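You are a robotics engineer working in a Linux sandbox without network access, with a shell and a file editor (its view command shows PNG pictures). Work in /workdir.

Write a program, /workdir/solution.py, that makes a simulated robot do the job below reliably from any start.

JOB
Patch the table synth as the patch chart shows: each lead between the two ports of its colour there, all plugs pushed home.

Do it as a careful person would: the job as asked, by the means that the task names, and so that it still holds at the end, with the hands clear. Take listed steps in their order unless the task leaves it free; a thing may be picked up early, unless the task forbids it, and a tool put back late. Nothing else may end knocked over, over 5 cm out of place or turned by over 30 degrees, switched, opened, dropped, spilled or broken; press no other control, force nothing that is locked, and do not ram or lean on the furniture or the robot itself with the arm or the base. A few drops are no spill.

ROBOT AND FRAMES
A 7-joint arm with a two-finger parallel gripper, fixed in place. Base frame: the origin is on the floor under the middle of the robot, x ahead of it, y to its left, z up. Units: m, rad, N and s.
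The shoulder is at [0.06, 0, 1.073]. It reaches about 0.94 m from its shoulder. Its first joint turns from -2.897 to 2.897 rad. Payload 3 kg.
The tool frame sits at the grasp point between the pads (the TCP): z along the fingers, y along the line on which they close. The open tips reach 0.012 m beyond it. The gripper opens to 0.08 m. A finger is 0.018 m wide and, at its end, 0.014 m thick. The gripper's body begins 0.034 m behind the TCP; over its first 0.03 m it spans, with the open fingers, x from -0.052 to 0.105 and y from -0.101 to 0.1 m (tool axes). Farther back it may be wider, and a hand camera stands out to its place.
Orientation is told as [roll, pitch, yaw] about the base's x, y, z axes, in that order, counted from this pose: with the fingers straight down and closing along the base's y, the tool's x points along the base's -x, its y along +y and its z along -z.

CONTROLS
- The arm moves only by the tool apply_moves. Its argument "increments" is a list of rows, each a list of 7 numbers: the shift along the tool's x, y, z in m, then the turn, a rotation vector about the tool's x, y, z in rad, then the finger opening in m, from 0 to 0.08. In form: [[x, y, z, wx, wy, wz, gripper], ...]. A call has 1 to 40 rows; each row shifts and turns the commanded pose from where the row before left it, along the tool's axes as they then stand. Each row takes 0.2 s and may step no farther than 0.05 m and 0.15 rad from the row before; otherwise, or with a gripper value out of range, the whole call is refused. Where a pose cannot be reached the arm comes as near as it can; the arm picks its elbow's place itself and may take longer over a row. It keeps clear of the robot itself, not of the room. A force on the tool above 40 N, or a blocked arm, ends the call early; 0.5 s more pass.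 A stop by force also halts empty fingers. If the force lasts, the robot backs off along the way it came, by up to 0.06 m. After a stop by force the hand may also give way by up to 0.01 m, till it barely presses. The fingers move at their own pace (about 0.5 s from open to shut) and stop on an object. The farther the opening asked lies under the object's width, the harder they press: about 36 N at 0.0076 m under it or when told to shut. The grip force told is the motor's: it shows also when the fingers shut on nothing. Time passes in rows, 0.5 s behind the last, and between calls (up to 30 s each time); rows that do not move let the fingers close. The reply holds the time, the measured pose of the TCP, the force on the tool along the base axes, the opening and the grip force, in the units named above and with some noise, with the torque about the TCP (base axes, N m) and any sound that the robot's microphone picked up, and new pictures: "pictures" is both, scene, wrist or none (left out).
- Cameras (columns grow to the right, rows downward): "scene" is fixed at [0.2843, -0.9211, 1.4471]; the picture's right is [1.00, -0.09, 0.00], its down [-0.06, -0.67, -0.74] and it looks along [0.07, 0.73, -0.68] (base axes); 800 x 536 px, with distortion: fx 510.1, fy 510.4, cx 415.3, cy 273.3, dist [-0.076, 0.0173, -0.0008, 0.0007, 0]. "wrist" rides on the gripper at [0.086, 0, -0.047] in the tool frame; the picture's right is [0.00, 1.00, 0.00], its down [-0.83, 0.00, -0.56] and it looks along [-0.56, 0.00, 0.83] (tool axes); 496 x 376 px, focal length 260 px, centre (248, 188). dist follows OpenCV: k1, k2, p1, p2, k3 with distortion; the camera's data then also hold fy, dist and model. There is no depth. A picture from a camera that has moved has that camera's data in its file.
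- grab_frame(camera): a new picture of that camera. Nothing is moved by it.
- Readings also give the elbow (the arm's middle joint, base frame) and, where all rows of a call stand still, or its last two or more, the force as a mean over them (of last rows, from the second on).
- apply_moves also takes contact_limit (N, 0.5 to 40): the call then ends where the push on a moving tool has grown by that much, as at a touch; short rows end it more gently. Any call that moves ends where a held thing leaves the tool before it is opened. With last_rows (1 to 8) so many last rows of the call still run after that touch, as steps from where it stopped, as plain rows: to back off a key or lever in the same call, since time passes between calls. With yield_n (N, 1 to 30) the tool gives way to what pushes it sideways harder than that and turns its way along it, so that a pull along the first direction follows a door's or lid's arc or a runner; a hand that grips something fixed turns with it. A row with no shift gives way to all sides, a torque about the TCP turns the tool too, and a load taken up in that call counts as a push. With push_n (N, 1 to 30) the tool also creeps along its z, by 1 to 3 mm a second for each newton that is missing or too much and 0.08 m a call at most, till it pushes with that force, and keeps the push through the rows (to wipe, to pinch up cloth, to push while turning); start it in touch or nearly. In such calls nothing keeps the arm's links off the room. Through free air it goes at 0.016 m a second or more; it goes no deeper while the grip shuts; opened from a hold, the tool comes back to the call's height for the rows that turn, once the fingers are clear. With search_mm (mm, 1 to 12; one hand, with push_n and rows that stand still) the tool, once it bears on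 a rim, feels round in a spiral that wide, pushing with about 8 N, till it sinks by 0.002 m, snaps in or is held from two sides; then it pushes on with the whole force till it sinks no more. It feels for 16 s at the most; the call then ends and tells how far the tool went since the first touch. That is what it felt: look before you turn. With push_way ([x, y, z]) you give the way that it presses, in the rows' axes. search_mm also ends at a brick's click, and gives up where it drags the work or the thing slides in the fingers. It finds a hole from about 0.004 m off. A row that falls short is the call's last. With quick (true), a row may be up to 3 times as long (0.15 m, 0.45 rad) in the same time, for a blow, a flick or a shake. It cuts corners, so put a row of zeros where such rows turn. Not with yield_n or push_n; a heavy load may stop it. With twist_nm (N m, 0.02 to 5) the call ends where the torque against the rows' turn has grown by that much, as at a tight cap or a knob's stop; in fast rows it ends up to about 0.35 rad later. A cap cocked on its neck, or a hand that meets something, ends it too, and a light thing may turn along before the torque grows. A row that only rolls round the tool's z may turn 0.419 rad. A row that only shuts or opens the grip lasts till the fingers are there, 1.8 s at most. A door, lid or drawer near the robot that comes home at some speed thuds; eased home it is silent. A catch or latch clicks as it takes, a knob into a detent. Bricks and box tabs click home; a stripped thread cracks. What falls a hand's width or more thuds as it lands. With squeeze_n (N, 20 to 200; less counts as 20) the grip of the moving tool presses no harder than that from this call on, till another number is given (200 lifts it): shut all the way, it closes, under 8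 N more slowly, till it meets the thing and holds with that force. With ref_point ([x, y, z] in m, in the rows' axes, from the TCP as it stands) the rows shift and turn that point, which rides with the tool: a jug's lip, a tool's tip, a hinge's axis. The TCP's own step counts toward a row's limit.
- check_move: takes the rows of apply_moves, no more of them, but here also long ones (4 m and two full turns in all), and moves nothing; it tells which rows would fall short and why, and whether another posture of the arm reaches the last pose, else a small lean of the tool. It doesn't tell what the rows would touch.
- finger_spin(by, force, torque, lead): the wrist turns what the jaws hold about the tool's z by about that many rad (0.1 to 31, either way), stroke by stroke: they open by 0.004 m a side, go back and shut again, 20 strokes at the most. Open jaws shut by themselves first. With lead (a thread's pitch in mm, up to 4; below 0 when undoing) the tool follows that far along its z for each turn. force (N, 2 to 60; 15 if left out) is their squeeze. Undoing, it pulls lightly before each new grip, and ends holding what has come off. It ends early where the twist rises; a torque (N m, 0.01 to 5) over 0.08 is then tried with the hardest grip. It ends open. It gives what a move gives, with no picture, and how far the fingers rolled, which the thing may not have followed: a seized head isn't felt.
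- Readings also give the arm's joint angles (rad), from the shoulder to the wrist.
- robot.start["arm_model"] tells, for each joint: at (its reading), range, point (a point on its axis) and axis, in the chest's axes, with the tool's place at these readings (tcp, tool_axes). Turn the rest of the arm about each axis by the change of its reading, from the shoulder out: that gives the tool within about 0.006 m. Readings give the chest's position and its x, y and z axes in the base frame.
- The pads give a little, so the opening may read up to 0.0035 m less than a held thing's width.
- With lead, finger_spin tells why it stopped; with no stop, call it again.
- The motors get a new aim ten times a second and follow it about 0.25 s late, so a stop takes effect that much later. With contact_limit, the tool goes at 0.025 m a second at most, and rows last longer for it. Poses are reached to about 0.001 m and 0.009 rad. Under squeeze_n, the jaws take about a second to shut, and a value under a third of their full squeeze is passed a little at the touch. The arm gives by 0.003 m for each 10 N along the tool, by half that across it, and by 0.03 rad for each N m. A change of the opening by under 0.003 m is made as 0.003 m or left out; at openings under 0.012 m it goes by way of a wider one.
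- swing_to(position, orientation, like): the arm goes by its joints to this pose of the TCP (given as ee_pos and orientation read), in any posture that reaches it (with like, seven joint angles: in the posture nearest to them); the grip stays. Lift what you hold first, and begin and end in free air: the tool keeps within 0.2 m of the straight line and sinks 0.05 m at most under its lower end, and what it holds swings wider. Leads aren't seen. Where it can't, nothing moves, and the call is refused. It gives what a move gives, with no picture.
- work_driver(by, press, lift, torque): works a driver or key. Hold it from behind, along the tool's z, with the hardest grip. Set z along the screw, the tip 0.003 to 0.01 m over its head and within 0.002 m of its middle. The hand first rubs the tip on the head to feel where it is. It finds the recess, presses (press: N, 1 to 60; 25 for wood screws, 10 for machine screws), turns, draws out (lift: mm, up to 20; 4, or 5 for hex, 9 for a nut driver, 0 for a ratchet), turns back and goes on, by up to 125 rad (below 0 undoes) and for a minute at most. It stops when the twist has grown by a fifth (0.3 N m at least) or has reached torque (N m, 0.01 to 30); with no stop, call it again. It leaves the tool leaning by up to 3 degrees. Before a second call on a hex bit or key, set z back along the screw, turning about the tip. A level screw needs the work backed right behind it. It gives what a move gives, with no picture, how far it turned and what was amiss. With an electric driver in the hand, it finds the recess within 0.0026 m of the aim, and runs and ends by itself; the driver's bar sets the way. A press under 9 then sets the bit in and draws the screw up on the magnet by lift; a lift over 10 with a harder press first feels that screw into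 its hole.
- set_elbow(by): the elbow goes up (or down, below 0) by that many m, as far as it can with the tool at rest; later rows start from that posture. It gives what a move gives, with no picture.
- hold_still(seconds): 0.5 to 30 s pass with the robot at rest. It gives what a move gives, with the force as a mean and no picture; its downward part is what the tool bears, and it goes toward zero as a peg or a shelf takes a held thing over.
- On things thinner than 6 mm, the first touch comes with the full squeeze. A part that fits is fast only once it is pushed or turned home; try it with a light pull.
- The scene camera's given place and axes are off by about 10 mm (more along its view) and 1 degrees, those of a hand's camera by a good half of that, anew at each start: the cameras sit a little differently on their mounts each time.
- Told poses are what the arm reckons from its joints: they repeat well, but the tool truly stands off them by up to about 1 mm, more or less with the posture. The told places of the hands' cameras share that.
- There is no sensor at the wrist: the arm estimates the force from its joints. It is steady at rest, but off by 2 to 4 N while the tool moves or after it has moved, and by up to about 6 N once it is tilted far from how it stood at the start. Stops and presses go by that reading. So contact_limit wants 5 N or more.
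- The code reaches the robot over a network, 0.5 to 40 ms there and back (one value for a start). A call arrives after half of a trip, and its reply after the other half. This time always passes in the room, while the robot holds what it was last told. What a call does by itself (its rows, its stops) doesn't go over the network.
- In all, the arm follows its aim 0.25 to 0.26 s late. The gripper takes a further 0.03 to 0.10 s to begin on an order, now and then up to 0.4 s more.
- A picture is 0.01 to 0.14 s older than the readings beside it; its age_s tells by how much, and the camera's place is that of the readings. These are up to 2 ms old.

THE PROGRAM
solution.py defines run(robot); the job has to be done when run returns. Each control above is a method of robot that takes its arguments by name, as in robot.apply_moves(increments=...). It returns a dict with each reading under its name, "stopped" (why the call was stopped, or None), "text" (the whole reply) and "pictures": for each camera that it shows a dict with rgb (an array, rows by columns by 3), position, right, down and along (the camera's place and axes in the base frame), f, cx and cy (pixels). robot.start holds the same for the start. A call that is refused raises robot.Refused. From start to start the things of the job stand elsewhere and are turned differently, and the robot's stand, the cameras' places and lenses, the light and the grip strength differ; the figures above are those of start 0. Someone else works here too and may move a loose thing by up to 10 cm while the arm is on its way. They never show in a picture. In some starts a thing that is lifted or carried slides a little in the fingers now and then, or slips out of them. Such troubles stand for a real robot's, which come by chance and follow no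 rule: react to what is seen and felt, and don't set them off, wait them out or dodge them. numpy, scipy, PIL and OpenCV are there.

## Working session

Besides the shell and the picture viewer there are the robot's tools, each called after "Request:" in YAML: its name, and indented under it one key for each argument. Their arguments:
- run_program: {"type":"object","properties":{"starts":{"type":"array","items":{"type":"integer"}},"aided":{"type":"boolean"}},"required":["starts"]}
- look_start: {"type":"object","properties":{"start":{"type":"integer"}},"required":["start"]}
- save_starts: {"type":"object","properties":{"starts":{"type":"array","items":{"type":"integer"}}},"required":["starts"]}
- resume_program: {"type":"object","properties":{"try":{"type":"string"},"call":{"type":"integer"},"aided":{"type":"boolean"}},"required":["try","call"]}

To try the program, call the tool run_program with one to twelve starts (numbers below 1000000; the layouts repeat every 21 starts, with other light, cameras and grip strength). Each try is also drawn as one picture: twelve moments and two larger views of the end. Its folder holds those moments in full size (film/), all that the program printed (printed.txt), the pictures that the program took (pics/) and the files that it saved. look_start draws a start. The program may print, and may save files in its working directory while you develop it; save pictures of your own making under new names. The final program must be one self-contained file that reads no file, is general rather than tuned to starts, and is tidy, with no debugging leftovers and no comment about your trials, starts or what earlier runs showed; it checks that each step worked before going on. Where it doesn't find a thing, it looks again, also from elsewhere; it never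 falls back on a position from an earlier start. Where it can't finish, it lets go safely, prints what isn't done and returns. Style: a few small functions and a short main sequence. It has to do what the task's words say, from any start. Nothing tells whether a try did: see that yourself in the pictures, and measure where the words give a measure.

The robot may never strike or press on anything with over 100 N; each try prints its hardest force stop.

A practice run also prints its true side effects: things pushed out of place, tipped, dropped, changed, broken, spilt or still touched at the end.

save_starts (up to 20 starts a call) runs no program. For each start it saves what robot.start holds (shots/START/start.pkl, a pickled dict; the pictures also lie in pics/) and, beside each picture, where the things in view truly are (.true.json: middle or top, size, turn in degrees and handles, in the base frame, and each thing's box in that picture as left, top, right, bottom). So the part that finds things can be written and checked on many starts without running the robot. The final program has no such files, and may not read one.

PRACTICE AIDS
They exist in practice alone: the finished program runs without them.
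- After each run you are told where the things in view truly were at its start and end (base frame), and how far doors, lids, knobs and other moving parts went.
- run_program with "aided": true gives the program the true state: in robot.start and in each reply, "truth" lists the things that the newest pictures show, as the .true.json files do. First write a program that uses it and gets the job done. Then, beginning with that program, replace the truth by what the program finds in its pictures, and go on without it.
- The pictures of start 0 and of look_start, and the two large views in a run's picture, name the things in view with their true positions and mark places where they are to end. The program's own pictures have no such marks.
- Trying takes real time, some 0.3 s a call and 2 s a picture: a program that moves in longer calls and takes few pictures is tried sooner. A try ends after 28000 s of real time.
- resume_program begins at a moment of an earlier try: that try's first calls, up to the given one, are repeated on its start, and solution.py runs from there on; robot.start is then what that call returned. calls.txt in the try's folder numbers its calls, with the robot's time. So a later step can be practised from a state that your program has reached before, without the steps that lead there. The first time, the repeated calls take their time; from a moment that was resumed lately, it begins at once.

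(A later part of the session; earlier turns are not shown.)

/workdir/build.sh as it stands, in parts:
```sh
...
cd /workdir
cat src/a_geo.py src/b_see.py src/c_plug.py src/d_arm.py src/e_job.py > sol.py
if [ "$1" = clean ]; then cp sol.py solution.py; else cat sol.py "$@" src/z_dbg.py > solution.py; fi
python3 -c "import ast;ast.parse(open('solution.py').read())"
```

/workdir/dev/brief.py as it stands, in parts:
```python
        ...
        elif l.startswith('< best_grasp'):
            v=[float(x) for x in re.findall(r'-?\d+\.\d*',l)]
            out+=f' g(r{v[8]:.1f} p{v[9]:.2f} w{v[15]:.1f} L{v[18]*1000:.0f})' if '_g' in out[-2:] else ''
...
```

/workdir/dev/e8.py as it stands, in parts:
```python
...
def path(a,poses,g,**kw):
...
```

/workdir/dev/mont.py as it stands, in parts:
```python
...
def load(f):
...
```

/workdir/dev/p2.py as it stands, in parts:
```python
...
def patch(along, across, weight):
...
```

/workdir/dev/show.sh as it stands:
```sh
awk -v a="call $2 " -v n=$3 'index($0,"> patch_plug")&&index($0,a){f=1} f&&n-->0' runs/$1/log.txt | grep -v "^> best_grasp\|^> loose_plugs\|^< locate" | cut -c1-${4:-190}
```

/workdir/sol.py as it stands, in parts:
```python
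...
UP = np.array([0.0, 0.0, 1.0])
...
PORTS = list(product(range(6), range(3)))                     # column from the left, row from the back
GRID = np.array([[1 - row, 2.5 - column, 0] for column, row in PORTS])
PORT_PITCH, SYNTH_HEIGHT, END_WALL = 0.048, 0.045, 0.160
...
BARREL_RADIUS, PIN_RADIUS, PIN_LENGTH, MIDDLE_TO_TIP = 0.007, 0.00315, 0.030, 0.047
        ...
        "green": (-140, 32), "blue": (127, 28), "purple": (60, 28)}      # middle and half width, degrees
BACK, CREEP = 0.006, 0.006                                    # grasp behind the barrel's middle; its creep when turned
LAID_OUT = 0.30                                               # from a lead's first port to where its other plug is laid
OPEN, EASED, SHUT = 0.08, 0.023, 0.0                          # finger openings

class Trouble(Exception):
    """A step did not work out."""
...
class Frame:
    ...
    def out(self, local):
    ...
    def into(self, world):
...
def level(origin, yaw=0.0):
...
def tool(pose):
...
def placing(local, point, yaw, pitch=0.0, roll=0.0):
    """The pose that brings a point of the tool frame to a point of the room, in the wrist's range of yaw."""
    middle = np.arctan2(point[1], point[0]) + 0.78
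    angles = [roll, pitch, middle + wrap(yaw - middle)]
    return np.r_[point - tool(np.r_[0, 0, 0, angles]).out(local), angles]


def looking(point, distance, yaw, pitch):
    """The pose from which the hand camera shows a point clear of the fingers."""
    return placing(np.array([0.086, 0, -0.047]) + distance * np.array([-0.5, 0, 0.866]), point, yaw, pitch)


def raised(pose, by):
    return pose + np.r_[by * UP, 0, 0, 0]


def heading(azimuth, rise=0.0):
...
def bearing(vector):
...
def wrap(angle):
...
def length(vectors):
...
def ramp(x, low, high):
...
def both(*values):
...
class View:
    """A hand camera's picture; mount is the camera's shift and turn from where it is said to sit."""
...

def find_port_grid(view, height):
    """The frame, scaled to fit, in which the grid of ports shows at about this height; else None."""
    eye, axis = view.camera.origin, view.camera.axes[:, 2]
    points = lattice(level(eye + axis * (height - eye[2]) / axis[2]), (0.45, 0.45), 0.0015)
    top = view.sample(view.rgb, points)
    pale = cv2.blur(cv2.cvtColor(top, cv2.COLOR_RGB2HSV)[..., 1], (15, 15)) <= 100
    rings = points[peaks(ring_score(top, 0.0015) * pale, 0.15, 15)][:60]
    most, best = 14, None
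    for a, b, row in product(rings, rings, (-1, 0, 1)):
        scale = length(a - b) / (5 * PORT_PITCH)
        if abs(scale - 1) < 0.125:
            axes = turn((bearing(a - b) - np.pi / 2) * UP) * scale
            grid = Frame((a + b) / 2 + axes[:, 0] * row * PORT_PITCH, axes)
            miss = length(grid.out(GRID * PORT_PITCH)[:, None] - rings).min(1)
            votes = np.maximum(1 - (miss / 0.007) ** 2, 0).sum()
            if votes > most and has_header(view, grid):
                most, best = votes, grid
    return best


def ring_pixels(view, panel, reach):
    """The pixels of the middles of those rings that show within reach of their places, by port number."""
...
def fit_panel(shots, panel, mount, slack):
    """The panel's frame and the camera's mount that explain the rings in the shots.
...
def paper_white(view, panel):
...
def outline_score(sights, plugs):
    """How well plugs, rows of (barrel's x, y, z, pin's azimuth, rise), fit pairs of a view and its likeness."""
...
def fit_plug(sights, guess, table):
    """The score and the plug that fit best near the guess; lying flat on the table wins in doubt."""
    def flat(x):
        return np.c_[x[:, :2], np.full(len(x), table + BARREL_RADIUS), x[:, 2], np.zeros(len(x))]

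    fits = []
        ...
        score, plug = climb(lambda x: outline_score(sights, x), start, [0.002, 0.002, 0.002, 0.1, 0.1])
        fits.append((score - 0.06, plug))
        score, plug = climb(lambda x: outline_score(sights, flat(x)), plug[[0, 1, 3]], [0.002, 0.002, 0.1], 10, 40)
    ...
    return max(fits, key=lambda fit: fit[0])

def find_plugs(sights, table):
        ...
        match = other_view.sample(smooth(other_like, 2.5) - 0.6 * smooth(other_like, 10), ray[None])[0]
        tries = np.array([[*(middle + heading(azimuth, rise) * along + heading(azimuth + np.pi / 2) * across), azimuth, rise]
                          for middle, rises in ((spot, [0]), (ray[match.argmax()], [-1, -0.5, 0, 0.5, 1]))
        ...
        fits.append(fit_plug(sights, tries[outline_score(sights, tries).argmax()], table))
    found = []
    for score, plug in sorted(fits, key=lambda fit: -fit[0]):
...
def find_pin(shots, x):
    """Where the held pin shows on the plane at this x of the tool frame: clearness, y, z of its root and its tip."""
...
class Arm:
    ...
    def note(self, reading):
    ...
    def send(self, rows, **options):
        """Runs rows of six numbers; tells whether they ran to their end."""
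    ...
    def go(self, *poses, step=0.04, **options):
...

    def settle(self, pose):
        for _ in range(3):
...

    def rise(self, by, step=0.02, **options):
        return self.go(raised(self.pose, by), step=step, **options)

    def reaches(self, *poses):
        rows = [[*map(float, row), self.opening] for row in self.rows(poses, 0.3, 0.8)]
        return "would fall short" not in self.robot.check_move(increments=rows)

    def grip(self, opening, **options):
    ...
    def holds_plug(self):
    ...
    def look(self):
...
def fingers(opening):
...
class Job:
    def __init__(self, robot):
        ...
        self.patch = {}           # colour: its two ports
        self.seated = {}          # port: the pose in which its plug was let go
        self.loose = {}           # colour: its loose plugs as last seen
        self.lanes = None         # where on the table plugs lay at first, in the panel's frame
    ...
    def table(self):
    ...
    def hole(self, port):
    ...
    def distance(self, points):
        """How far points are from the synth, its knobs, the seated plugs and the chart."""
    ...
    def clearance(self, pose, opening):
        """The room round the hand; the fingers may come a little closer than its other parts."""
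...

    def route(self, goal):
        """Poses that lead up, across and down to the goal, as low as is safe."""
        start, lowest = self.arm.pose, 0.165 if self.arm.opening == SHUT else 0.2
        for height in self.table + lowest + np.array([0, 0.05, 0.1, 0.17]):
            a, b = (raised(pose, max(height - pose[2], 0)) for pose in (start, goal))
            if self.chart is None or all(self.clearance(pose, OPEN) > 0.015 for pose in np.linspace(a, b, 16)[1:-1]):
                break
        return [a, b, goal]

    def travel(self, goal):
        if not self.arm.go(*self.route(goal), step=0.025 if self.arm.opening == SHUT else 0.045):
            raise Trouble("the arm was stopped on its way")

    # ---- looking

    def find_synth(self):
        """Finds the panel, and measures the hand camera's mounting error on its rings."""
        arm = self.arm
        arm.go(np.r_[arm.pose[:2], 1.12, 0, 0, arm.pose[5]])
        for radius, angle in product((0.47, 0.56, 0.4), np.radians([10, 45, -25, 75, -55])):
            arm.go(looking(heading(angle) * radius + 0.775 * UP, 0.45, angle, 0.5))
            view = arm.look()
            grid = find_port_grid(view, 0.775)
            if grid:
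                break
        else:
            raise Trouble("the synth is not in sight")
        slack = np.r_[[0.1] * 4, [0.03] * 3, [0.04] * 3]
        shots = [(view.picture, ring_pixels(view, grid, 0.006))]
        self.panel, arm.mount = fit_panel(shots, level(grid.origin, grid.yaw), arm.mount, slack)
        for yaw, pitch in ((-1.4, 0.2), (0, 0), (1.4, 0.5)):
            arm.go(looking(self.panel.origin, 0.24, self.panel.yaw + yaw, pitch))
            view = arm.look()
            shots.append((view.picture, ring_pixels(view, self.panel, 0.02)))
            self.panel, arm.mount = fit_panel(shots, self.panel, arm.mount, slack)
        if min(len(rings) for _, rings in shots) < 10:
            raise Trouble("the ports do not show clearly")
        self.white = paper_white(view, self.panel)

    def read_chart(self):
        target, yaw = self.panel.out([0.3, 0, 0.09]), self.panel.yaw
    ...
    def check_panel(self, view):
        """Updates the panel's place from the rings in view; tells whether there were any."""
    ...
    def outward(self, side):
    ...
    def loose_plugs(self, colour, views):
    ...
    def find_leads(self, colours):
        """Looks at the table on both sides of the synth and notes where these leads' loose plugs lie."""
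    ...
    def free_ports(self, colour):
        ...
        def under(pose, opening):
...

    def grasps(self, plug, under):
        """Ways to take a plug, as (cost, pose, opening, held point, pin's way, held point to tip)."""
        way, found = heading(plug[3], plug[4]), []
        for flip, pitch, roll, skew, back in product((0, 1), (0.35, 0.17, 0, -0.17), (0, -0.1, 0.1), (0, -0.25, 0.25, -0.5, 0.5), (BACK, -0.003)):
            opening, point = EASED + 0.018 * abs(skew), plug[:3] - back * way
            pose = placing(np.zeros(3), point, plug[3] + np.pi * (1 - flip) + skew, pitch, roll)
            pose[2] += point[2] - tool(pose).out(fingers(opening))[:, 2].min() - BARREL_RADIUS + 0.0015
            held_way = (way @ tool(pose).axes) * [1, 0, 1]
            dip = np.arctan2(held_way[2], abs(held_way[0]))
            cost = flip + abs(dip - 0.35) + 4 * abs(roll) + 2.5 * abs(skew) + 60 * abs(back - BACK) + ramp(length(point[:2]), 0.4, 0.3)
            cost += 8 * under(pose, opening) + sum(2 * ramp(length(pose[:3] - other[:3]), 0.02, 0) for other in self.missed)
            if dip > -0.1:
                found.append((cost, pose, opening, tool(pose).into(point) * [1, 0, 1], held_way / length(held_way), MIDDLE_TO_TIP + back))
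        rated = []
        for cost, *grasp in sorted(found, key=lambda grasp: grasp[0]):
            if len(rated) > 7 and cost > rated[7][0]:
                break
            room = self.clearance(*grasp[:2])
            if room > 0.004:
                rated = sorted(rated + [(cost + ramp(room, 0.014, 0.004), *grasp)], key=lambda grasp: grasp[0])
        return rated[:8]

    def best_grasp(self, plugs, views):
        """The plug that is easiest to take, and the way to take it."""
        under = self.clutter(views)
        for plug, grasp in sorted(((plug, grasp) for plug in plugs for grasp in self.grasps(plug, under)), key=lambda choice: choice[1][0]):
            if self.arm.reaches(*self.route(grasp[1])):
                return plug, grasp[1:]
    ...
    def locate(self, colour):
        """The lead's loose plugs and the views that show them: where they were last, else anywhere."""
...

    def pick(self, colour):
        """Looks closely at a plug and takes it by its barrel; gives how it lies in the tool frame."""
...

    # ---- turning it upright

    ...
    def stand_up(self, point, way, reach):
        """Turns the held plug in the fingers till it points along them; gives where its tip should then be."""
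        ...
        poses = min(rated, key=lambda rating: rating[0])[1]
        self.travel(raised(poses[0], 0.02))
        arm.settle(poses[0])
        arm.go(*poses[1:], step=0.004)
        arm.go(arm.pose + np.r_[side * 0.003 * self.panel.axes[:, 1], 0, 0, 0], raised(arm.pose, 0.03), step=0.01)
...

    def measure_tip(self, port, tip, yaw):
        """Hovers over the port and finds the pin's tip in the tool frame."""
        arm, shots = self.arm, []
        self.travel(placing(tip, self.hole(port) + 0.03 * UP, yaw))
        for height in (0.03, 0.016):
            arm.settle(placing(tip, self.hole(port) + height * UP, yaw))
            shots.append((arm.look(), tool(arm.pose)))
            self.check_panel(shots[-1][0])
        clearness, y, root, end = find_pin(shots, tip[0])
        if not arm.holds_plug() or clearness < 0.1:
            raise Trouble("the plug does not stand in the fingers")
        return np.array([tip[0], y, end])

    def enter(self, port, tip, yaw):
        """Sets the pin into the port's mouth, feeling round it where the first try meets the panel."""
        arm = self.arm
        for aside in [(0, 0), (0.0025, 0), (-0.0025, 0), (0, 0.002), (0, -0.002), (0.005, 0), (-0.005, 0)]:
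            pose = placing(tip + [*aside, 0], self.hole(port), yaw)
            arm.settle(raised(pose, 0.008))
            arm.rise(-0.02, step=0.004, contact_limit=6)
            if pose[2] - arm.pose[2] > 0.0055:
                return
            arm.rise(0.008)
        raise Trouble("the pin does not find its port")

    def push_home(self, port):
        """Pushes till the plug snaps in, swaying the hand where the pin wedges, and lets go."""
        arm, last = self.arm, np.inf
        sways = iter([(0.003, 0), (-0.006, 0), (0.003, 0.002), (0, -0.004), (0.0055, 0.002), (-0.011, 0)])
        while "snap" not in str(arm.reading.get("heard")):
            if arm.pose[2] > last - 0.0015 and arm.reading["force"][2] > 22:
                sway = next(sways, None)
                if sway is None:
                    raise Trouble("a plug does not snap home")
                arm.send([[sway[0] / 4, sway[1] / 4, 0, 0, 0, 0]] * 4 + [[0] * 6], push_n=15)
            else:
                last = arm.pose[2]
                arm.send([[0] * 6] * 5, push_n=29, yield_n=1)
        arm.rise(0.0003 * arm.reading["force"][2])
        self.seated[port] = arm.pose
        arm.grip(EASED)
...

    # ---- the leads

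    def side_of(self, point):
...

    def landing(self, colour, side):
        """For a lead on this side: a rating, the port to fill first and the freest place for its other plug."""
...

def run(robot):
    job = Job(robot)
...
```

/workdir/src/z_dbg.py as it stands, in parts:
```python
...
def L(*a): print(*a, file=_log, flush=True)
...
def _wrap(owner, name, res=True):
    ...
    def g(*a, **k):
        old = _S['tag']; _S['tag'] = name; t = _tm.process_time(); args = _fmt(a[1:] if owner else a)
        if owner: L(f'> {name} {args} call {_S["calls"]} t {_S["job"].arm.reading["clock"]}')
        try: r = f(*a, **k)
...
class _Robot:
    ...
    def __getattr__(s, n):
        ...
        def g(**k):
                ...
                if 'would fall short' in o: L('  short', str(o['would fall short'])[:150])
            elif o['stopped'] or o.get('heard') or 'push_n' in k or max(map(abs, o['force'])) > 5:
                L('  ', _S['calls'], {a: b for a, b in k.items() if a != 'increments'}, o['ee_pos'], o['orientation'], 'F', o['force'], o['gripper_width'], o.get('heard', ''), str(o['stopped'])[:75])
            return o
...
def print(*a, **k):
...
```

```bash
cd /workdir; cat > dev/lay.py <<'E'
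import pickle,glob,numpy as np,sys,re
sys.path.insert(0,'.')
from sol import *
np.set_printoptions(precision=3,suppress=True)
for d in sys.argv[1:]:
    log=open(d+'/log.txt').read()
    for m in re.finditer(r'> lay_out \[(\w+), \[(\d), (\d)\], \[([^\]]*)\]',log):
        rest=log[m.end():]; c=m[1]
        pic=re.search(r'pic (\d+_measure_tip)',rest); nxt=re.search(r'< loose_plugs (.*) cpu',rest)
        if not pic or not nxt: continue
        p=pickle.load(open(f'{d}/{pic[1]}.pkl','rb')); P=level(*p['panel']); hole=GRID[PORTS.index((int(m[2]),int(m[3])))]*PORT_PITCH
        spot=P.into(np.array(m[4].split(),float))
        v=[float(x) for x in re.findall(r'-?\d+\.\d*',nxt[1])]
        hov=[P.into(t['centre']) for t in p['truth'] or [] if t['name']==c+' plug' and t['centre'][2]<0.79]
        s=f'{d[5:]} {c:6s} {m[2]},{m[3]} spot {spot[:2]} hover {hov}'
        if v:
            q=P.into(v[1:4]); s+=f' found {v[0]:.2f} {q+[0,0,0.045]} dist {length((q-hole)[:2]):.3f} wall {abs(q[1])-0.16:.3f} turn {wrap(v[4]-P.yaw-bearing(spot-hole)):.2f} rise {v[5]:.2f}'
        print(s.replace('array',''))
E
python3 dev/lay.py runs/019_start*
```

```text
019_start0 red    0,0 spot [0.108 0.414] hover [([ 0.084,  0.363, -0.036])] found 0.95 [0.077 0.354 0.007] dist 0.235 wall 0.194 turn -0.11 rise 0.00
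019_start0 green  3,1 spot [0.045 0.273] hover [] found 0.93 [0.011 0.214 0.023] dist 0.239 wall 0.054 turn -0.22 rise -0.38
019_start0 orange 1,2 spot [0.041 0.359] hover [([-0.051,  0.297, -0.036])] found 0.83 [-0.057  0.285  0.007] dist 0.214 wall 0.125 turn -0.03 rise 0.00
019_start0 white  5,0 spot [-0.041 -0.407] hover [] found 0.86 [-0.002 -0.318  0.007] dist 0.204 wall 0.158 turn -0.07 rise 0.00
019_start14 green  3,1 spot [-0.015  0.276] hover [] found 0.93 [-0.007  0.215  0.023] dist 0.239 wall 0.055 turn 0.27 rise -0.45
019_start14 red    0,0 spot [0.018 0.419] hover [([ 0.023,  0.379, -0.037])] found 0.99 [0.021 0.369 0.007] dist 0.250 wall 0.209 turn -0.05 rise 0.00
019_start14 blue   2,1 spot [0.015 0.324] hover [([ 0.024,  0.295, -0.037])] found 0.94 [0.022 0.288 0.007] dist 0.265 wall 0.128 turn -0.43 rise 0.00
019_start5 white  5,0 spot [-0.055 -0.402] hover [] found 0.89 [-0.12  -0.351  0.007] dist 0.286 wall 0.191 turn -1.45 rise 0.00
019_start5 white  5,0 spot [-0.055 -0.402] hover [] found 0.60 [ 0.056 -0.212  0.005] dist 0.092 wall 0.052 turn 2.98 rise -0.38
019_start5 purple 4,1 spot [ 0.074 -0.363] hover [([ 0.046, -0.324, -0.037])] found 0.97 [ 0.043 -0.315  0.007] dist 0.246 wall 0.155 turn -0.08 rise 0.00
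019_start5 yellow 2,0 spot [-0.069 -0.252] hover [([-0.061, -0.209, -0.024])] found 0.74 [-0.048 -0.214  0.007] dist 0.256 wall 0.054 turn 0.50 rise 0.00
019_start9 white  5,0 spot [ 0.003 -0.417] hover [] found 0.91 [ 0.03  -0.353  0.007] dist 0.234 wall 0.193 turn -0.09 rise 0.00
019_start9 yellow 2,0 spot [ 0.003 -0.273] hover [([ 0.044, -0.169, -0.037])] found 0.82 [-0.021 -0.241  0.007] dist 0.274 wall 0.081 turn 2.81 rise 0.00
019_start9 yellow 2,0 spot [ 0.003 -0.273] hover [([ 0.044, -0.169, -0.037])] found 0.62 [ 0.056 -0.186  0.048] dist 0.210 wall 0.026 turn -1.03 rise 0.95
019_start9 purple 4,1 spot [ 0.    -0.372] hover [([-0.002, -0.322, -0.037])] found 0.95 [-0.001 -0.313  0.007] dist 0.241 wall 0.153 turn -0.32 rise 0.00
019_start9 green  3,1 spot [-0.045  0.273] hover [] found 0.91 [-0.027  0.223  0.02 ] dist 0.249 wall 0.063 turn 0.26 rise -0.40
```

```bash
cd /workdir; python3 - <<'E'
def edit(path):
    global s,cur
    cur=path; s=open(path).read()
def sub(a,b,new):
    global s
    i=s.index(a); j=s.index(b,i) if b else len(s)
    s=s[:i]+new+s[j:]
def rep(a,b):
    global s
    assert a in s,a
    s=s.replace(a,b)
def save(): open(cur,'w').write(s)

edit('src/a_geo.py')
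sub("BACK, CREEP","OPEN, EASED",'''BACK, CREEP = 0.007, 0.0057                                   # grasp behind the barrel's middle; its creep when turned
LAID_OUT = 0.245                                              # from a lead's first port to where its other plug is laid
SHOULDER, WRIST_MIDDLE = np.array([0.06, 0, 1.073]), 0.78     # the wrist turns 2.86 rad either way from its middle
''')
rep("middle = np.arctan2(point[1], point[0]) + 0.78","middle = bearing(point - SHOULDER) + WRIST_MIDDLE")
rep("def raised(pose, by):",'''def easy_yaw(yaw, point):
    """The nearest yaw that keeps the wrist well off its stops at this point."""
    middle = bearing(point - SHOULDER) + WRIST_MIDDLE
    return middle + np.clip(wrap(yaw - middle), -2.2, 2.2)


def stretch(pose):
    """How far the wrist is from the shoulder; the arm manages 0.21 to 0.72 m."""
    x, y, z = tool(pose).into(SHOULDER)
    return np.hypot(np.hypot(x, y) - 0.088, z + 0.207)


def within_reach(pose):
    """The pose, shifted toward or away from the robot till it is easy to reach."""
    away = np.r_[heading(bearing(pose[:3] - SHOULDER)), 0, 0, 0]
    shifted = (pose + shift * away for shift in sorted(np.arange(-20, 13) * 0.01, key=abs))
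    return next((pose for pose in shifted if 0.245 < stretch(pose) < 0.69), pose)


def hanging(point, yaw):
    """A pose that dangles a lead from a point; the fingers lean outward where that is far."""
    lean = 0.6 * ramp(stretch(np.r_[point, 0, 0, yaw]), 0.62, 0.76)
    aside = bearing(point - SHOULDER) - yaw
    return within_reach(placing(np.zeros(3), point, easy_yaw(yaw, point), -lean * np.cos(aside), lean * np.sin(aside)))


def raised(pose, by):''')
rep("    return placing(np.array([0.086, 0, -0.047]) + distance * np.array([-0.5, 0, 0.866]), point, yaw, pitch)",
    "    seen = np.array([0.086, 0, -0.047]) + distance * np.array([-0.5, 0, 0.866])\n    return within_reach(placing(seen, point, easy_yaw(yaw, point), pitch))")
save()

edit('src/b_see.py')
rep("def find_port_grid(view, height):","def find_port_grid(view, height, least):")
rep('''"""The frame, scaled to fit, in which the grid of ports shows at about this height; else None."""''','''"""The frame, scaled to fit, in which at least so many ports show at about this height; else None."""''')
rep("most, best = 14, None","most, best = least, None")
save()

edit('src/c_plug.py')
rep("fits.append((score - 0.06, plug))","fits.append((score - 0.08, plug))")
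sub("        tries = np.array([[*(middle","    found = []",'''        best = 0.2
        for middle, rises in ((spot, [0]), (ray[match.argmax()], [-1, -0.5, 0, 0.5, 1])):
            rise, azimuth, along, across = np.array(list(product(rises, np.arange(16) * np.pi / 8, both(0.003, 0.01), (-0.004, 0, 0.004)))).T
            tries = np.c_[middle + heading(azimuth, rise) * along[:, None] + heading(azimuth + np.pi / 2) * across[:, None], azimuth, rise]
            scores = outline_score(sights, tries)
            if scores.max() > best:
                best = scores.max()
                fits.append(fit_plug(sights, tries[scores.argmax()], table))
''')
save()

edit('src/d_arm.py')
sub("    def settle(self","    def rise(self",'''    def arrived(self, pose, slack):
        return length((pose - self.pose)[:3]) < slack and abs(pose - self.pose)[3:].max() < 20 * slack

    def settle(self, pose):
        for _ in range(3):
            if not self.arrived(pose, 0.0006):
                self.go(pose)
        if not self.arrived(pose, 0.004):
            raise Trouble("the arm falls short of a pose")

    def unwind(self):
        """Undoes a twist of the upper arm against the shoulder, high up where the two turn about one axis."""
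        joints, facing = list(self.reading["joint angles"]), bearing(self.pose[:3] - SHOULDER)
        if abs(joints[2]) > 1.3:
            pose = np.r_[SHOULDER + 0.56 * heading(facing) + 0.08 * UP, 0, 0, facing + WRIST_MIDDLE]
            self.go(within_reach(np.r_[self.pose[:2], pose[2:]]), pose)
            joints = self.reading["joint angles"]
            self.note(self.robot.swing_to(position=self.reading["ee_pos"], orientation=self.reading["orientation"],
                                          like=[float(facing), 0, 0, joints[3], 0, joints[5], -WRIST_MIDDLE]))

''')
rep('''    def rise(self, by, step=0.02, **options):
        return self.go(raised(self.pose, by), step=step, **options)
''','''    def rise(self, by, step=0.02, **options):
        return self.go(raised(self.pose, by), step=step, **options)

    def feel(self, pose, force=6):
        """Goes slowly to the pose; tells whether it got there without a touch."""
        return self.go(pose, step=0.005, contact_limit=force)
''')
save()

edit('src/e_job.py')
sub("    def route(self","    def read_chart",'''    def route(self, goal):
        """Poses that lead up, across and down to the goal, as low as is safe."""
        start, lowest = self.arm.pose, 0.165 if self.arm.opening == SHUT else 0.2
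        for height in self.table + lowest + np.array([0, 0.05, 0.1, 0.17]):
            ends = [raised(pose, max(height - pose[2], 0)) for pose in (start, goal)]
            across = [within_reach(pose) for pose in np.linspace(*ends, int(length((goal - start)[:2]) / 0.1) + 2)]
            if self.chart is None or all(self.clearance(pose, OPEN) > 0.015 for pose in np.linspace(across[:-1], across[1:], 4)[1:-1].reshape(-1, 6)):
                break
        return across + [goal]

    def travel(self, goal):
        if not self.arm.go(*self.route(goal), step=0.025 if self.arm.opening == SHUT else 0.045):
            raise Trouble("the arm was stopped on its way")
        if not self.arm.arrived(goal, 0.02):
            raise Trouble("the arm falls short of a pose")

    # ---- looking

    def find_synth(self):
        """Finds the panel, and measures the hand camera's mounting error on its rings."""
        arm, free = self.arm, len(PORTS) - len(self.seated)
        arm.go(within_reach(np.r_[arm.pose[:2], 1.12, 0, 0, arm.pose[5]]))
        for radius, angle in product((0.47, 0.56, 0.4), np.radians([10, 45, -25, 75, -55])):
            arm.go(looking(heading(angle) * radius + 0.775 * UP, 0.45, angle, 0.5))
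            view = arm.look()
            grid = find_port_grid(view, 0.775, 0.75 * free)
            if grid:
                break
        else:
            raise Trouble("the synth is not in sight")
        slack = np.r_[[0.1] * 4, [0.03] * 3, [0.04] * 3]
        shots = [(view.picture, ring_pixels(view, grid, 0.006))]
        self.panel, arm.mount = fit_panel(shots, level(grid.origin, grid.yaw), arm.mount, slack)
        for yaw, pitch in ((-1.3, 0.2), (0, 0), (1.4, 0.5)):
            arm.go(looking(self.panel.origin, 0.24, self.panel.yaw + yaw, pitch))
            view = arm.look()
            shots.append((view.picture, ring_pixels(view, self.panel, 0.02)))
            self.panel, arm.mount = fit_panel(shots, self.panel, arm.mount, slack)
        if min(len(rings) for _, rings in shots) < 0.5 * free:
            raise Trouble("the ports do not show clearly")
        self.white = paper_white(view, self.panel)

''')
sub("    def grasps(self","    def best_grasp",'''    def grasps(self, plug, under):
        """Ways to take a plug, as (cost, pose, opening, held point, pin's way, held point to tip)."""
        way, found = heading(plug[3], plug[4]), []
        for flip, pitch, roll, skew, back in product((0, 1), (0.35, 0.17, 0, -0.17), (0, -0.1, 0.1), (0, -0.25, 0.25, -0.5, 0.5), (BACK, -0.003)):
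            opening, point = EASED + 0.018 * abs(skew), plug[:3] - back * way
            pose = placing(np.zeros(3), point, plug[3] + np.pi * (1 - flip) + skew, pitch, roll)
            pose[2] += point[2] - tool(pose).out(fingers(opening))[:, 2].min() - BARREL_RADIUS + 0.0015
            held_way = (way @ tool(pose).axes) * [1, 0, 1]
            dip = np.arctan2(held_way[2], abs(held_way[0]))
            strain = 4 * ramp(abs(pose[5] - easy_yaw(pose[5], point)), 0.35, 0.75) + 2 * ramp(abs(stretch(pose) - 0.475), 0.2, 0.245)
            cost = flip + abs(dip - 0.35) + 4 * abs(roll) + 2.5 * abs(skew) + 60 * abs(back - BACK) + strain
            cost += sum(2 * ramp(length(pose[:3] - other[:3]), 0.02, 0) for other in self.missed)
            if dip > -0.1:
                found.append((cost, pose, opening, tool(pose).into(point) * [1, 0, 1], held_way / length(held_way), MIDDLE_TO_TIP + back))
        rated = []
        for cost, pose, opening, *held in sorted(found, key=lambda grasp: grasp[0]):
            if len(rated) > 7 and cost > rated[7][0]:
                break
            shifted = [(8 * under(other, opening) + 40 * abs(aside), other) for aside in (0, -0.0025, 0.0025)
                       for other in [pose + np.r_[aside * tool(pose).axes[:, 1], 0, 0, 0]]]
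            crowding, pose = min(shifted, key=lambda choice: choice[0])
            room = self.clearance(pose, opening)
            if room > 0.004:
                rated = sorted(rated + [(cost + crowding + ramp(room, 0.014, 0.004), pose, opening, *held)], key=lambda grasp: grasp[0])
        return rated[:8]

''')
sub("    def pick(self","    # ---- turning it upright",'''    def come_down(self, pose):
        """Lowers the open fingers to the pose; tells whether they got there, or onto no more than a cord."""
        self.arm.go(raised(pose, 0.025))
        self.arm.settle(raised(pose, 0.025))
        self.arm.feel(pose, 7)
        return self.arm.pose[2] - pose[2] < 0.005

    def pick(self, colour):
        """Looks closely at a plug and takes it by its barrel; gives how it lies in the tool frame."""
        arm = self.arm
        aimed, (pose, *_) = self.best_grasp(*self.locate(colour))
        arm.opening = 0.05
        self.travel(within_reach(raised(pose, 0.13) + np.r_[tool(pose).axes[:2, 1] * 0.05, 0, 0, 0, 0]))
        views = [arm.look()]
        arm.go(within_reach(raised(pose, 0.08)))
        views.append(arm.look())
        near = [plug for _, plug in self.loose_plugs(colour, views) if length(plug[:3] - aimed[:3]) < 0.02]
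        if not near:
            raise Trouble("a plug is no longer where it was")
        plug, (pose, arm.opening, *held) = self.best_grasp(near, views)
        if not arm.arrived(raised(pose, 0.08), 0.04):
            self.travel(within_reach(raised(pose, 0.08)))
        self.missed.append(pose)
        if not self.come_down(pose):                          # come in from behind, along the cord
            arm.rise(0.015)
            if not self.come_down(pose - np.r_[0.032 * heading(plug[3]), 0, 0, 0]):
                raise Trouble("something lies in the fingers' way")
            arm.feel(np.r_[pose[:2], arm.pose[2] + 0.0005, pose[3:]], 10)
        arm.grip(SHUT, squeeze_n=20)
        arm.rise(0.04, step=0.01)
        if not arm.holds_plug():
            raise Trouble("the fingers missed a plug")
        self.missed.pop()
        return held

''')
rep('''        self.travel(raised(poses[0], 0.02))
        arm.settle(poses[0])
''','''        self.travel(raised(poses[0], 0.03))
        if not arm.feel(poses[0], 8):
            raise Trouble("something is in the way at the synth's wall")
        arm.settle(poses[0])
''')
sub("    def measure_tip(self","    # ---- the leads",'''    def measure_tip(self, port, tip, yaw):
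        """Finds the pin's tip in the tool frame: its line of sight from pictures, its z from a touch on the panel."""
        arm, shots = self.arm, []

        def hover(height):
            arm.settle(placing(tip, self.hole(port) + height * UP, yaw))
            shots.append((arm.look(), tool(arm.pose)))
            if not self.check_panel(shots[-1][0]):
                raise Trouble("the ports are not where they were")

        hover(0.03)
        beside = placing(tip + [0, 0.012, 0], self.hole(port), yaw)
        arm.go(raised(beside, 0.014), step=0.01)
        if arm.feel(raised(beside, -0.012)):
            raise Trouble("the plug does not stand in the fingers")
        reach = arm.pose[2] - self.panel.origin[2]
        arm.rise(0.012)
        hover(0.016)
        clearness, y, _, end = find_pin(shots, tip[0])
        eye = shots[-1][1].into(shots[-1][0].camera.origin)
        ray = np.array([tip[0], y, end - 0.0016]) - eye
        found = eye + ray * (reach - eye[2]) / ray[2]
        if not arm.holds_plug() or clearness < 0.15 or abs(found[0] - tip[0]) > 0.013:
            raise Trouble("the plug does not stand in the fingers")
        return found

    def enter(self, port, tip, yaw, pitch):
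        """Sets the pin into the port, feeling round it where the first try meets the panel; gives the mouth's pose."""
        arm = self.arm
        for aside in [(0, 0), (0.0025, 0), (-0.0025, 0), (0, 0.002), (0, -0.002), (0.005, 0), (-0.005, 0)]:
            mouth = placing(tip + [*aside, 0], self.hole(port), yaw, pitch)
            arm.settle(raised(mouth, 0.006))
            arm.rise(-0.024, step=0.004, contact_limit=6)
            if mouth[2] - arm.pose[2] > 0.004:
                return mouth
            arm.rise(0.006)
        raise Trouble("the pin does not find its port")

    def press(self, force, sway=None):
        """Presses down for a second, swaying the hand or else giving way sideways; tells whether it sank."""
        arm, before = self.arm, self.arm.pose[2]
        options = dict(push_n=force, push_way=(-UP @ tool(arm.pose).axes).tolist(), **({} if sway else {"yield_n": 1}))
        if not arm.send([[*np.divide(sway or (0, 0), 5), 0, 0, 0, 0]] * 5, **options):
            raise Trouble("a plug gave way while it was pushed")
        return before - arm.pose[2] > 0.001

    def push_home(self, mouth):
        """Works the pin down its port and pushes till it snaps in."""
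        arm = self.arm
        sways = [(0.003, 0), (-0.003, 0), (0, 0.002), (0, -0.002), (0.005, 0), (-0.005, 0)]
        while mouth[2] - arm.pose[2] < 0.015:
            if not self.press(14):
                if not sways:
                    raise Trouble("a plug wedges in its port")
                self.press(14, sways.pop(0))
        for _ in range(7):
            if "snap" in str(arm.reading.get("heard")):
                break
            self.press(29)
        snapped = "snap" in str(arm.reading.get("heard"))
        arm.rise(0.0003 * arm.reading["force"][2])
        if not snapped and arm.feel(raised(arm.pose, 0.006), 8):
            raise Trouble("a plug does not snap home")

    def plug_in(self, port, tip):
        yaw = easy_yaw(self.arm.pose[5], self.hole(port))
        self.travel(placing(tip, self.hole(port) + 0.03 * UP, yaw))
        found = self.measure_tip(port, tip, yaw)
        self.push_home(self.enter(port, found, yaw, (tip[0] - found[0]) / found[2]))
        self.seated.append(port)
        self.arm.grip(EASED)
        self.arm.rise(0.08)

''')
rep("        self.seated = {}          # port: the pose in which its plug was let go\n","        self.seated = []          # the ports that hold their plugs\n")
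sub("    def landing(self","def run(robot)",'''    def landing(self, colour, ports, side):
        """A rating, a port and the freest place within its cord's reach to lay a plug of a lead from this side."""
        others = np.array([plug[:3] - heading(plug[3]) * back for other, plugs in self.loose.items() if other != colour
                           for plug in plugs for back in np.arange(-0.05, 0.2, 0.01)] + [np.zeros(3)])
        rated = []
        for port, to, aside in product(ports, (1, -1), np.linspace(-0.6, 0.6, 19)):
            way, lanes = heading(self.outward(to) + aside), self.lanes[self.lanes[:, 1] * to > 0, 0]
            spot = np.r_[self.hole(port)[:2], self.table] + LAID_OUT * way
            (x, y, _), radius = self.panel.into(spot), length((spot - SHOULDER)[:2])
            room = length(others[:, None] - spot - np.linspace(-0.03, 0.09, 7)[:, None] * way).min()
            faults = [0.1 * abs(x - lanes.mean()), 0.3 * max(radius - 0.66, 0.38 - radius, 0), 0.015 * (to != side),
                      2 * max(lanes.min() + 0.08 - x, x - lanes.max(), 0), 0.5 * max(to * y - END_WALL - 0.16, 0),
                      max(0.11 - self.distance(spot + 0.03 * UP), 0)]
            rated.append((min(room, 0.08) - sum(faults), port, spot))
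        return max(rated, key=lambda rating: rating[0])

    def lay_out(self, colour, port, spot):
        """Lifts the lead till it hangs, lets its other plug down and draws that to the spot, tail toward the port."""
        arm, way = self.arm, heading(bearing(spot - self.hole(port)))
        foot, yaw = spot + 0.065 * way, bearing(way)
        height = 0.42 if self.side_of(spot) == self.side_of(arm.pose) else 0.55
        top = hanging(np.r_[arm.pose[:2], self.table + height], arm.pose[5])
        over = np.linspace(top, hanging(foot + height * UP, yaw), 4)
        over = [hanging(pose[:3], pose[5]) for pose in over]
        down = [hanging(foot + 0.345 * (UP * np.cos(angle) - way * np.sin(angle)), yaw) for angle in np.linspace(0.1, 1, 6)]
        rows = arm.rows([*over, hanging(foot + 0.39 * UP, yaw), *down[:1]], 0.03)
        if not (arm.go(*over, hanging(foot + 0.39 * UP, yaw), step=0.03) and arm.go(down[0], step=0.006) and arm.go(*down[1:], step=0.02)):
            raise Trouble("a plug slipped out")
        self.loose[colour] = [np.r_[spot, yaw, 0]]

    def next_lead(self, colours):
        """The lead that is half done, else the one whose second plug would find the most room."""
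        def room(colour):
            if len(self.free_ports(colour)) == 1:
                return 1
            return self.landing(colour, self.patch[colour], self.side_of(self.loose[colour][0]))[0] if self.loose[colour] else -1
        return max(colours, key=room)

    def patch_plug(self, colour):
        self.arm.unwind()
        tip = self.stand_up(*self.pick(colour))
        port = self.free_ports(colour)[0]
        if len(self.free_ports(colour)) == 2:
            _, port, spot = self.landing(colour, self.patch[colour], self.side_of(self.arm.pose))
            self.lay_out(colour, port, spot)
        self.plug_in(port, tip)
        if not self.free_ports(colour):
            self.loose[colour] = []

    def let_go(self, colour):
        """Lays down what the fingers hold, on a free part of the table."""
        arm = self.arm
        if arm.opening == SHUT and arm.reading["gripper_width"] > 0.002 and arm.feel(raised(arm.pose, 0.035), 10):
            ports = [port for port in self.patch[colour] if port in self.seated] or self.patch[colour]
            _, port, spot = self.landing(colour, ports, self.side_of((self.loose[colour] or [arm.pose])[0]))
            way = heading(bearing(spot - self.hole(port)))
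            arm.go(*self.route(placing(np.zeros(3), spot - 0.02 * way + 0.08 * UP, easy_yaw(bearing(way), spot))), step=0.025)
            arm.feel(raised(arm.pose, -0.065))
            self.loose[colour] = [np.r_[spot, bearing(way), 0]]
        arm.grip(0.03)
        arm.rise(0.1)


''')
rep("        rows = arm.rows([*over, hanging(foot + 0.39 * UP, yaw), *down[:1]], 0.03)\n","")
save()

edit('src/z_dbg.py')
rep("            elif o['stopped'] or","""            elif 'out of reach' in o['text'] or n == 'swing_to':
                L('  reach', _S['calls'], n, o['joint angles'], o['text'][o['text'].find('out of reach'):][:150].split('\\n')[0])
            elif o['stopped'] or""")
rep("{a: b for a, b in k.items() if a != 'increments'}","{a: b for a, b in k.items() if a not in ('increments', 'push_way')}")
rep("""call {_S["calls"]} t {_S["job"].arm.reading["clock"]}')""","""call {_S["calls"]} t {_S["job"].arm.reading["clock"]} q {_S["job"].arm.reading["joint angles"]}')""")
save()
E
./build.sh; cat > dev/t7.py <<'E'
import sys,glob,pickle,time; sys.path.insert(0,'/workdir')
from sol import *
np.set_printoptions(precision=3,suppress=True,linewidth=200)
class R:
    start=pickle.load(open('shots/0/start.pkl','rb'))
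    def check_move(s,**k): return {}
PATCH={'red':[(0,0),(1,0)],'yellow':[(1,1),(2,0)],'orange':[(1,2),(3,0)],'purple':[(0,1),(4,1)],'blue':[(2,1),(4,0)],'green':[(3,1),(5,1)],'white':[(4,2),(5,0)]}
def load(*files):
    j=Job(R()); ps=[pickle.load(open(f,'rb')) for f in files]
    p=ps[-1]; j.panel=level(*p['panel']); j.chart=Frame(*p['chart']); j.white=p['white']; j.patch=PATCH; j.seated=list(p['seated']); j.arm.pose=p['pose']; j.arm.mount=p['mount']
    return j,[View(p,p['mount']) for p in ps],ps
if __name__=='__main__':
  for d in sys.argv[1:]:
    j,V,ps=load(*sorted(glob.glob(d+'/*find_leads.pkl'))[:4]); it=iter([V[:2],V[2:]])
    j.survey=lambda *a: next(it)
    t=time.time(); j.find_leads(j.patch); print(d,round(time.time()-t,1),{c:len(v) for c,v in j.loose.items()})
    j.lanes = j.panel.into([plug[:3] for plugs in j.loose.values() for plug in plugs])
    left=list(PATCH)
    while left:
        t=time.time(); c=j.next_lead(left); t=time.time()-t; sd=j.side_of(j.loose[c][0]); r=j.landing(c,PATCH[c],sd)
        print(' ',c,round(r[0],3),r[1],j.panel.into(r[2])[:2],round(t,1),end=';'); left.remove(c); j.loose[c]=[]
    print()
E
python3 dev/t7.py runs/019_start*
```

```text
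runs/019_start0 14.5 {'red': 2, 'yellow': 2, 'orange': 2, 'purple': 2, 'blue': 2, 'green': 2, 'white': 2}
  white 0.079 (4, 2) [-0.015 -0.315] 0.1;  purple 0.08 (4, 1) [-0.016 -0.316] 0.1;  blue 0.065 (4, 0) [-0.017 -0.308] 0.0;  red 0.073 (1, 0) [0.097 0.312] 0.0;  orange 0.064 (1, 2) [0.09  0.274] 0.0;  green 0.062 (3, 1) [ 0.    -0.269] 0.0;  yellow 0.064 (1, 1) [0.049 0.312] 0.0;
runs/019_start14 14.0 {'red': 2, 'yellow': 2, 'orange': 2, 'purple': 2, 'blue': 2, 'green': 2, 'white': 2}
  white 0.05 (4, 2) [-0.015 -0.315] 0.1;  purple 0.078 (4, 1) [ 0.016 -0.316] 0.1;  green 0.063 (3, 1) [ 0.016 -0.268] 0.0;  red 0.08 (1, 0) [0.015 0.315] 0.0;  orange 0.08 (1, 2) [0.017 0.308] 0.0;  blue 0.078 (2, 1) [0.016 0.268] 0.0;  yellow 0.065 (1, 1) [0.016 0.316] 0.0;
runs/019_start5 12.3 {'red': 2, 'yellow': 2, 'orange': 2, 'purple': 2, 'blue': 2, 'green': 1, 'white': 2}
  white 0.07 (4, 2) [-0.064 -0.316] 0.1;  purple 0.08 (4, 1) [-0.033 -0.315] 0.1;  blue 0.065 (4, 0) [-0.032 -0.304] 0.0;  red 0.075 (1, 0) [0.097 0.312] 0.0;  green 0.061 (3, 1) [-0.016 -0.268] 0.0;  orange 0.08 (1, 2) [0.047 0.298] 0.0;  yellow 0.065 (1, 1) [0.049 0.312] 0.0;
runs/019_start9 13.7 {'red': 2, 'yellow': 2, 'orange': 2, 'purple': 2, 'blue': 2, 'green': 2, 'white': 2}
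  purple 0.069 (4, 1) [ 0.11  -0.291] 0.1;  white 0.079 (4, 2) [ 0.017 -0.308] 0.1;  blue 0.064 (4, 0) [ 0.015 -0.315] 0.0;  green 0.061 (3, 1) [ 0.016 -0.268] 0.0;  red 0.079 (1, 0) [-0.017  0.308] 0.0;  orange 0.079 (1, 2) [-0.015  0.315] 0.0;  yellow 0.064 (1, 1) [-0.016  0.316] 0.0;
```

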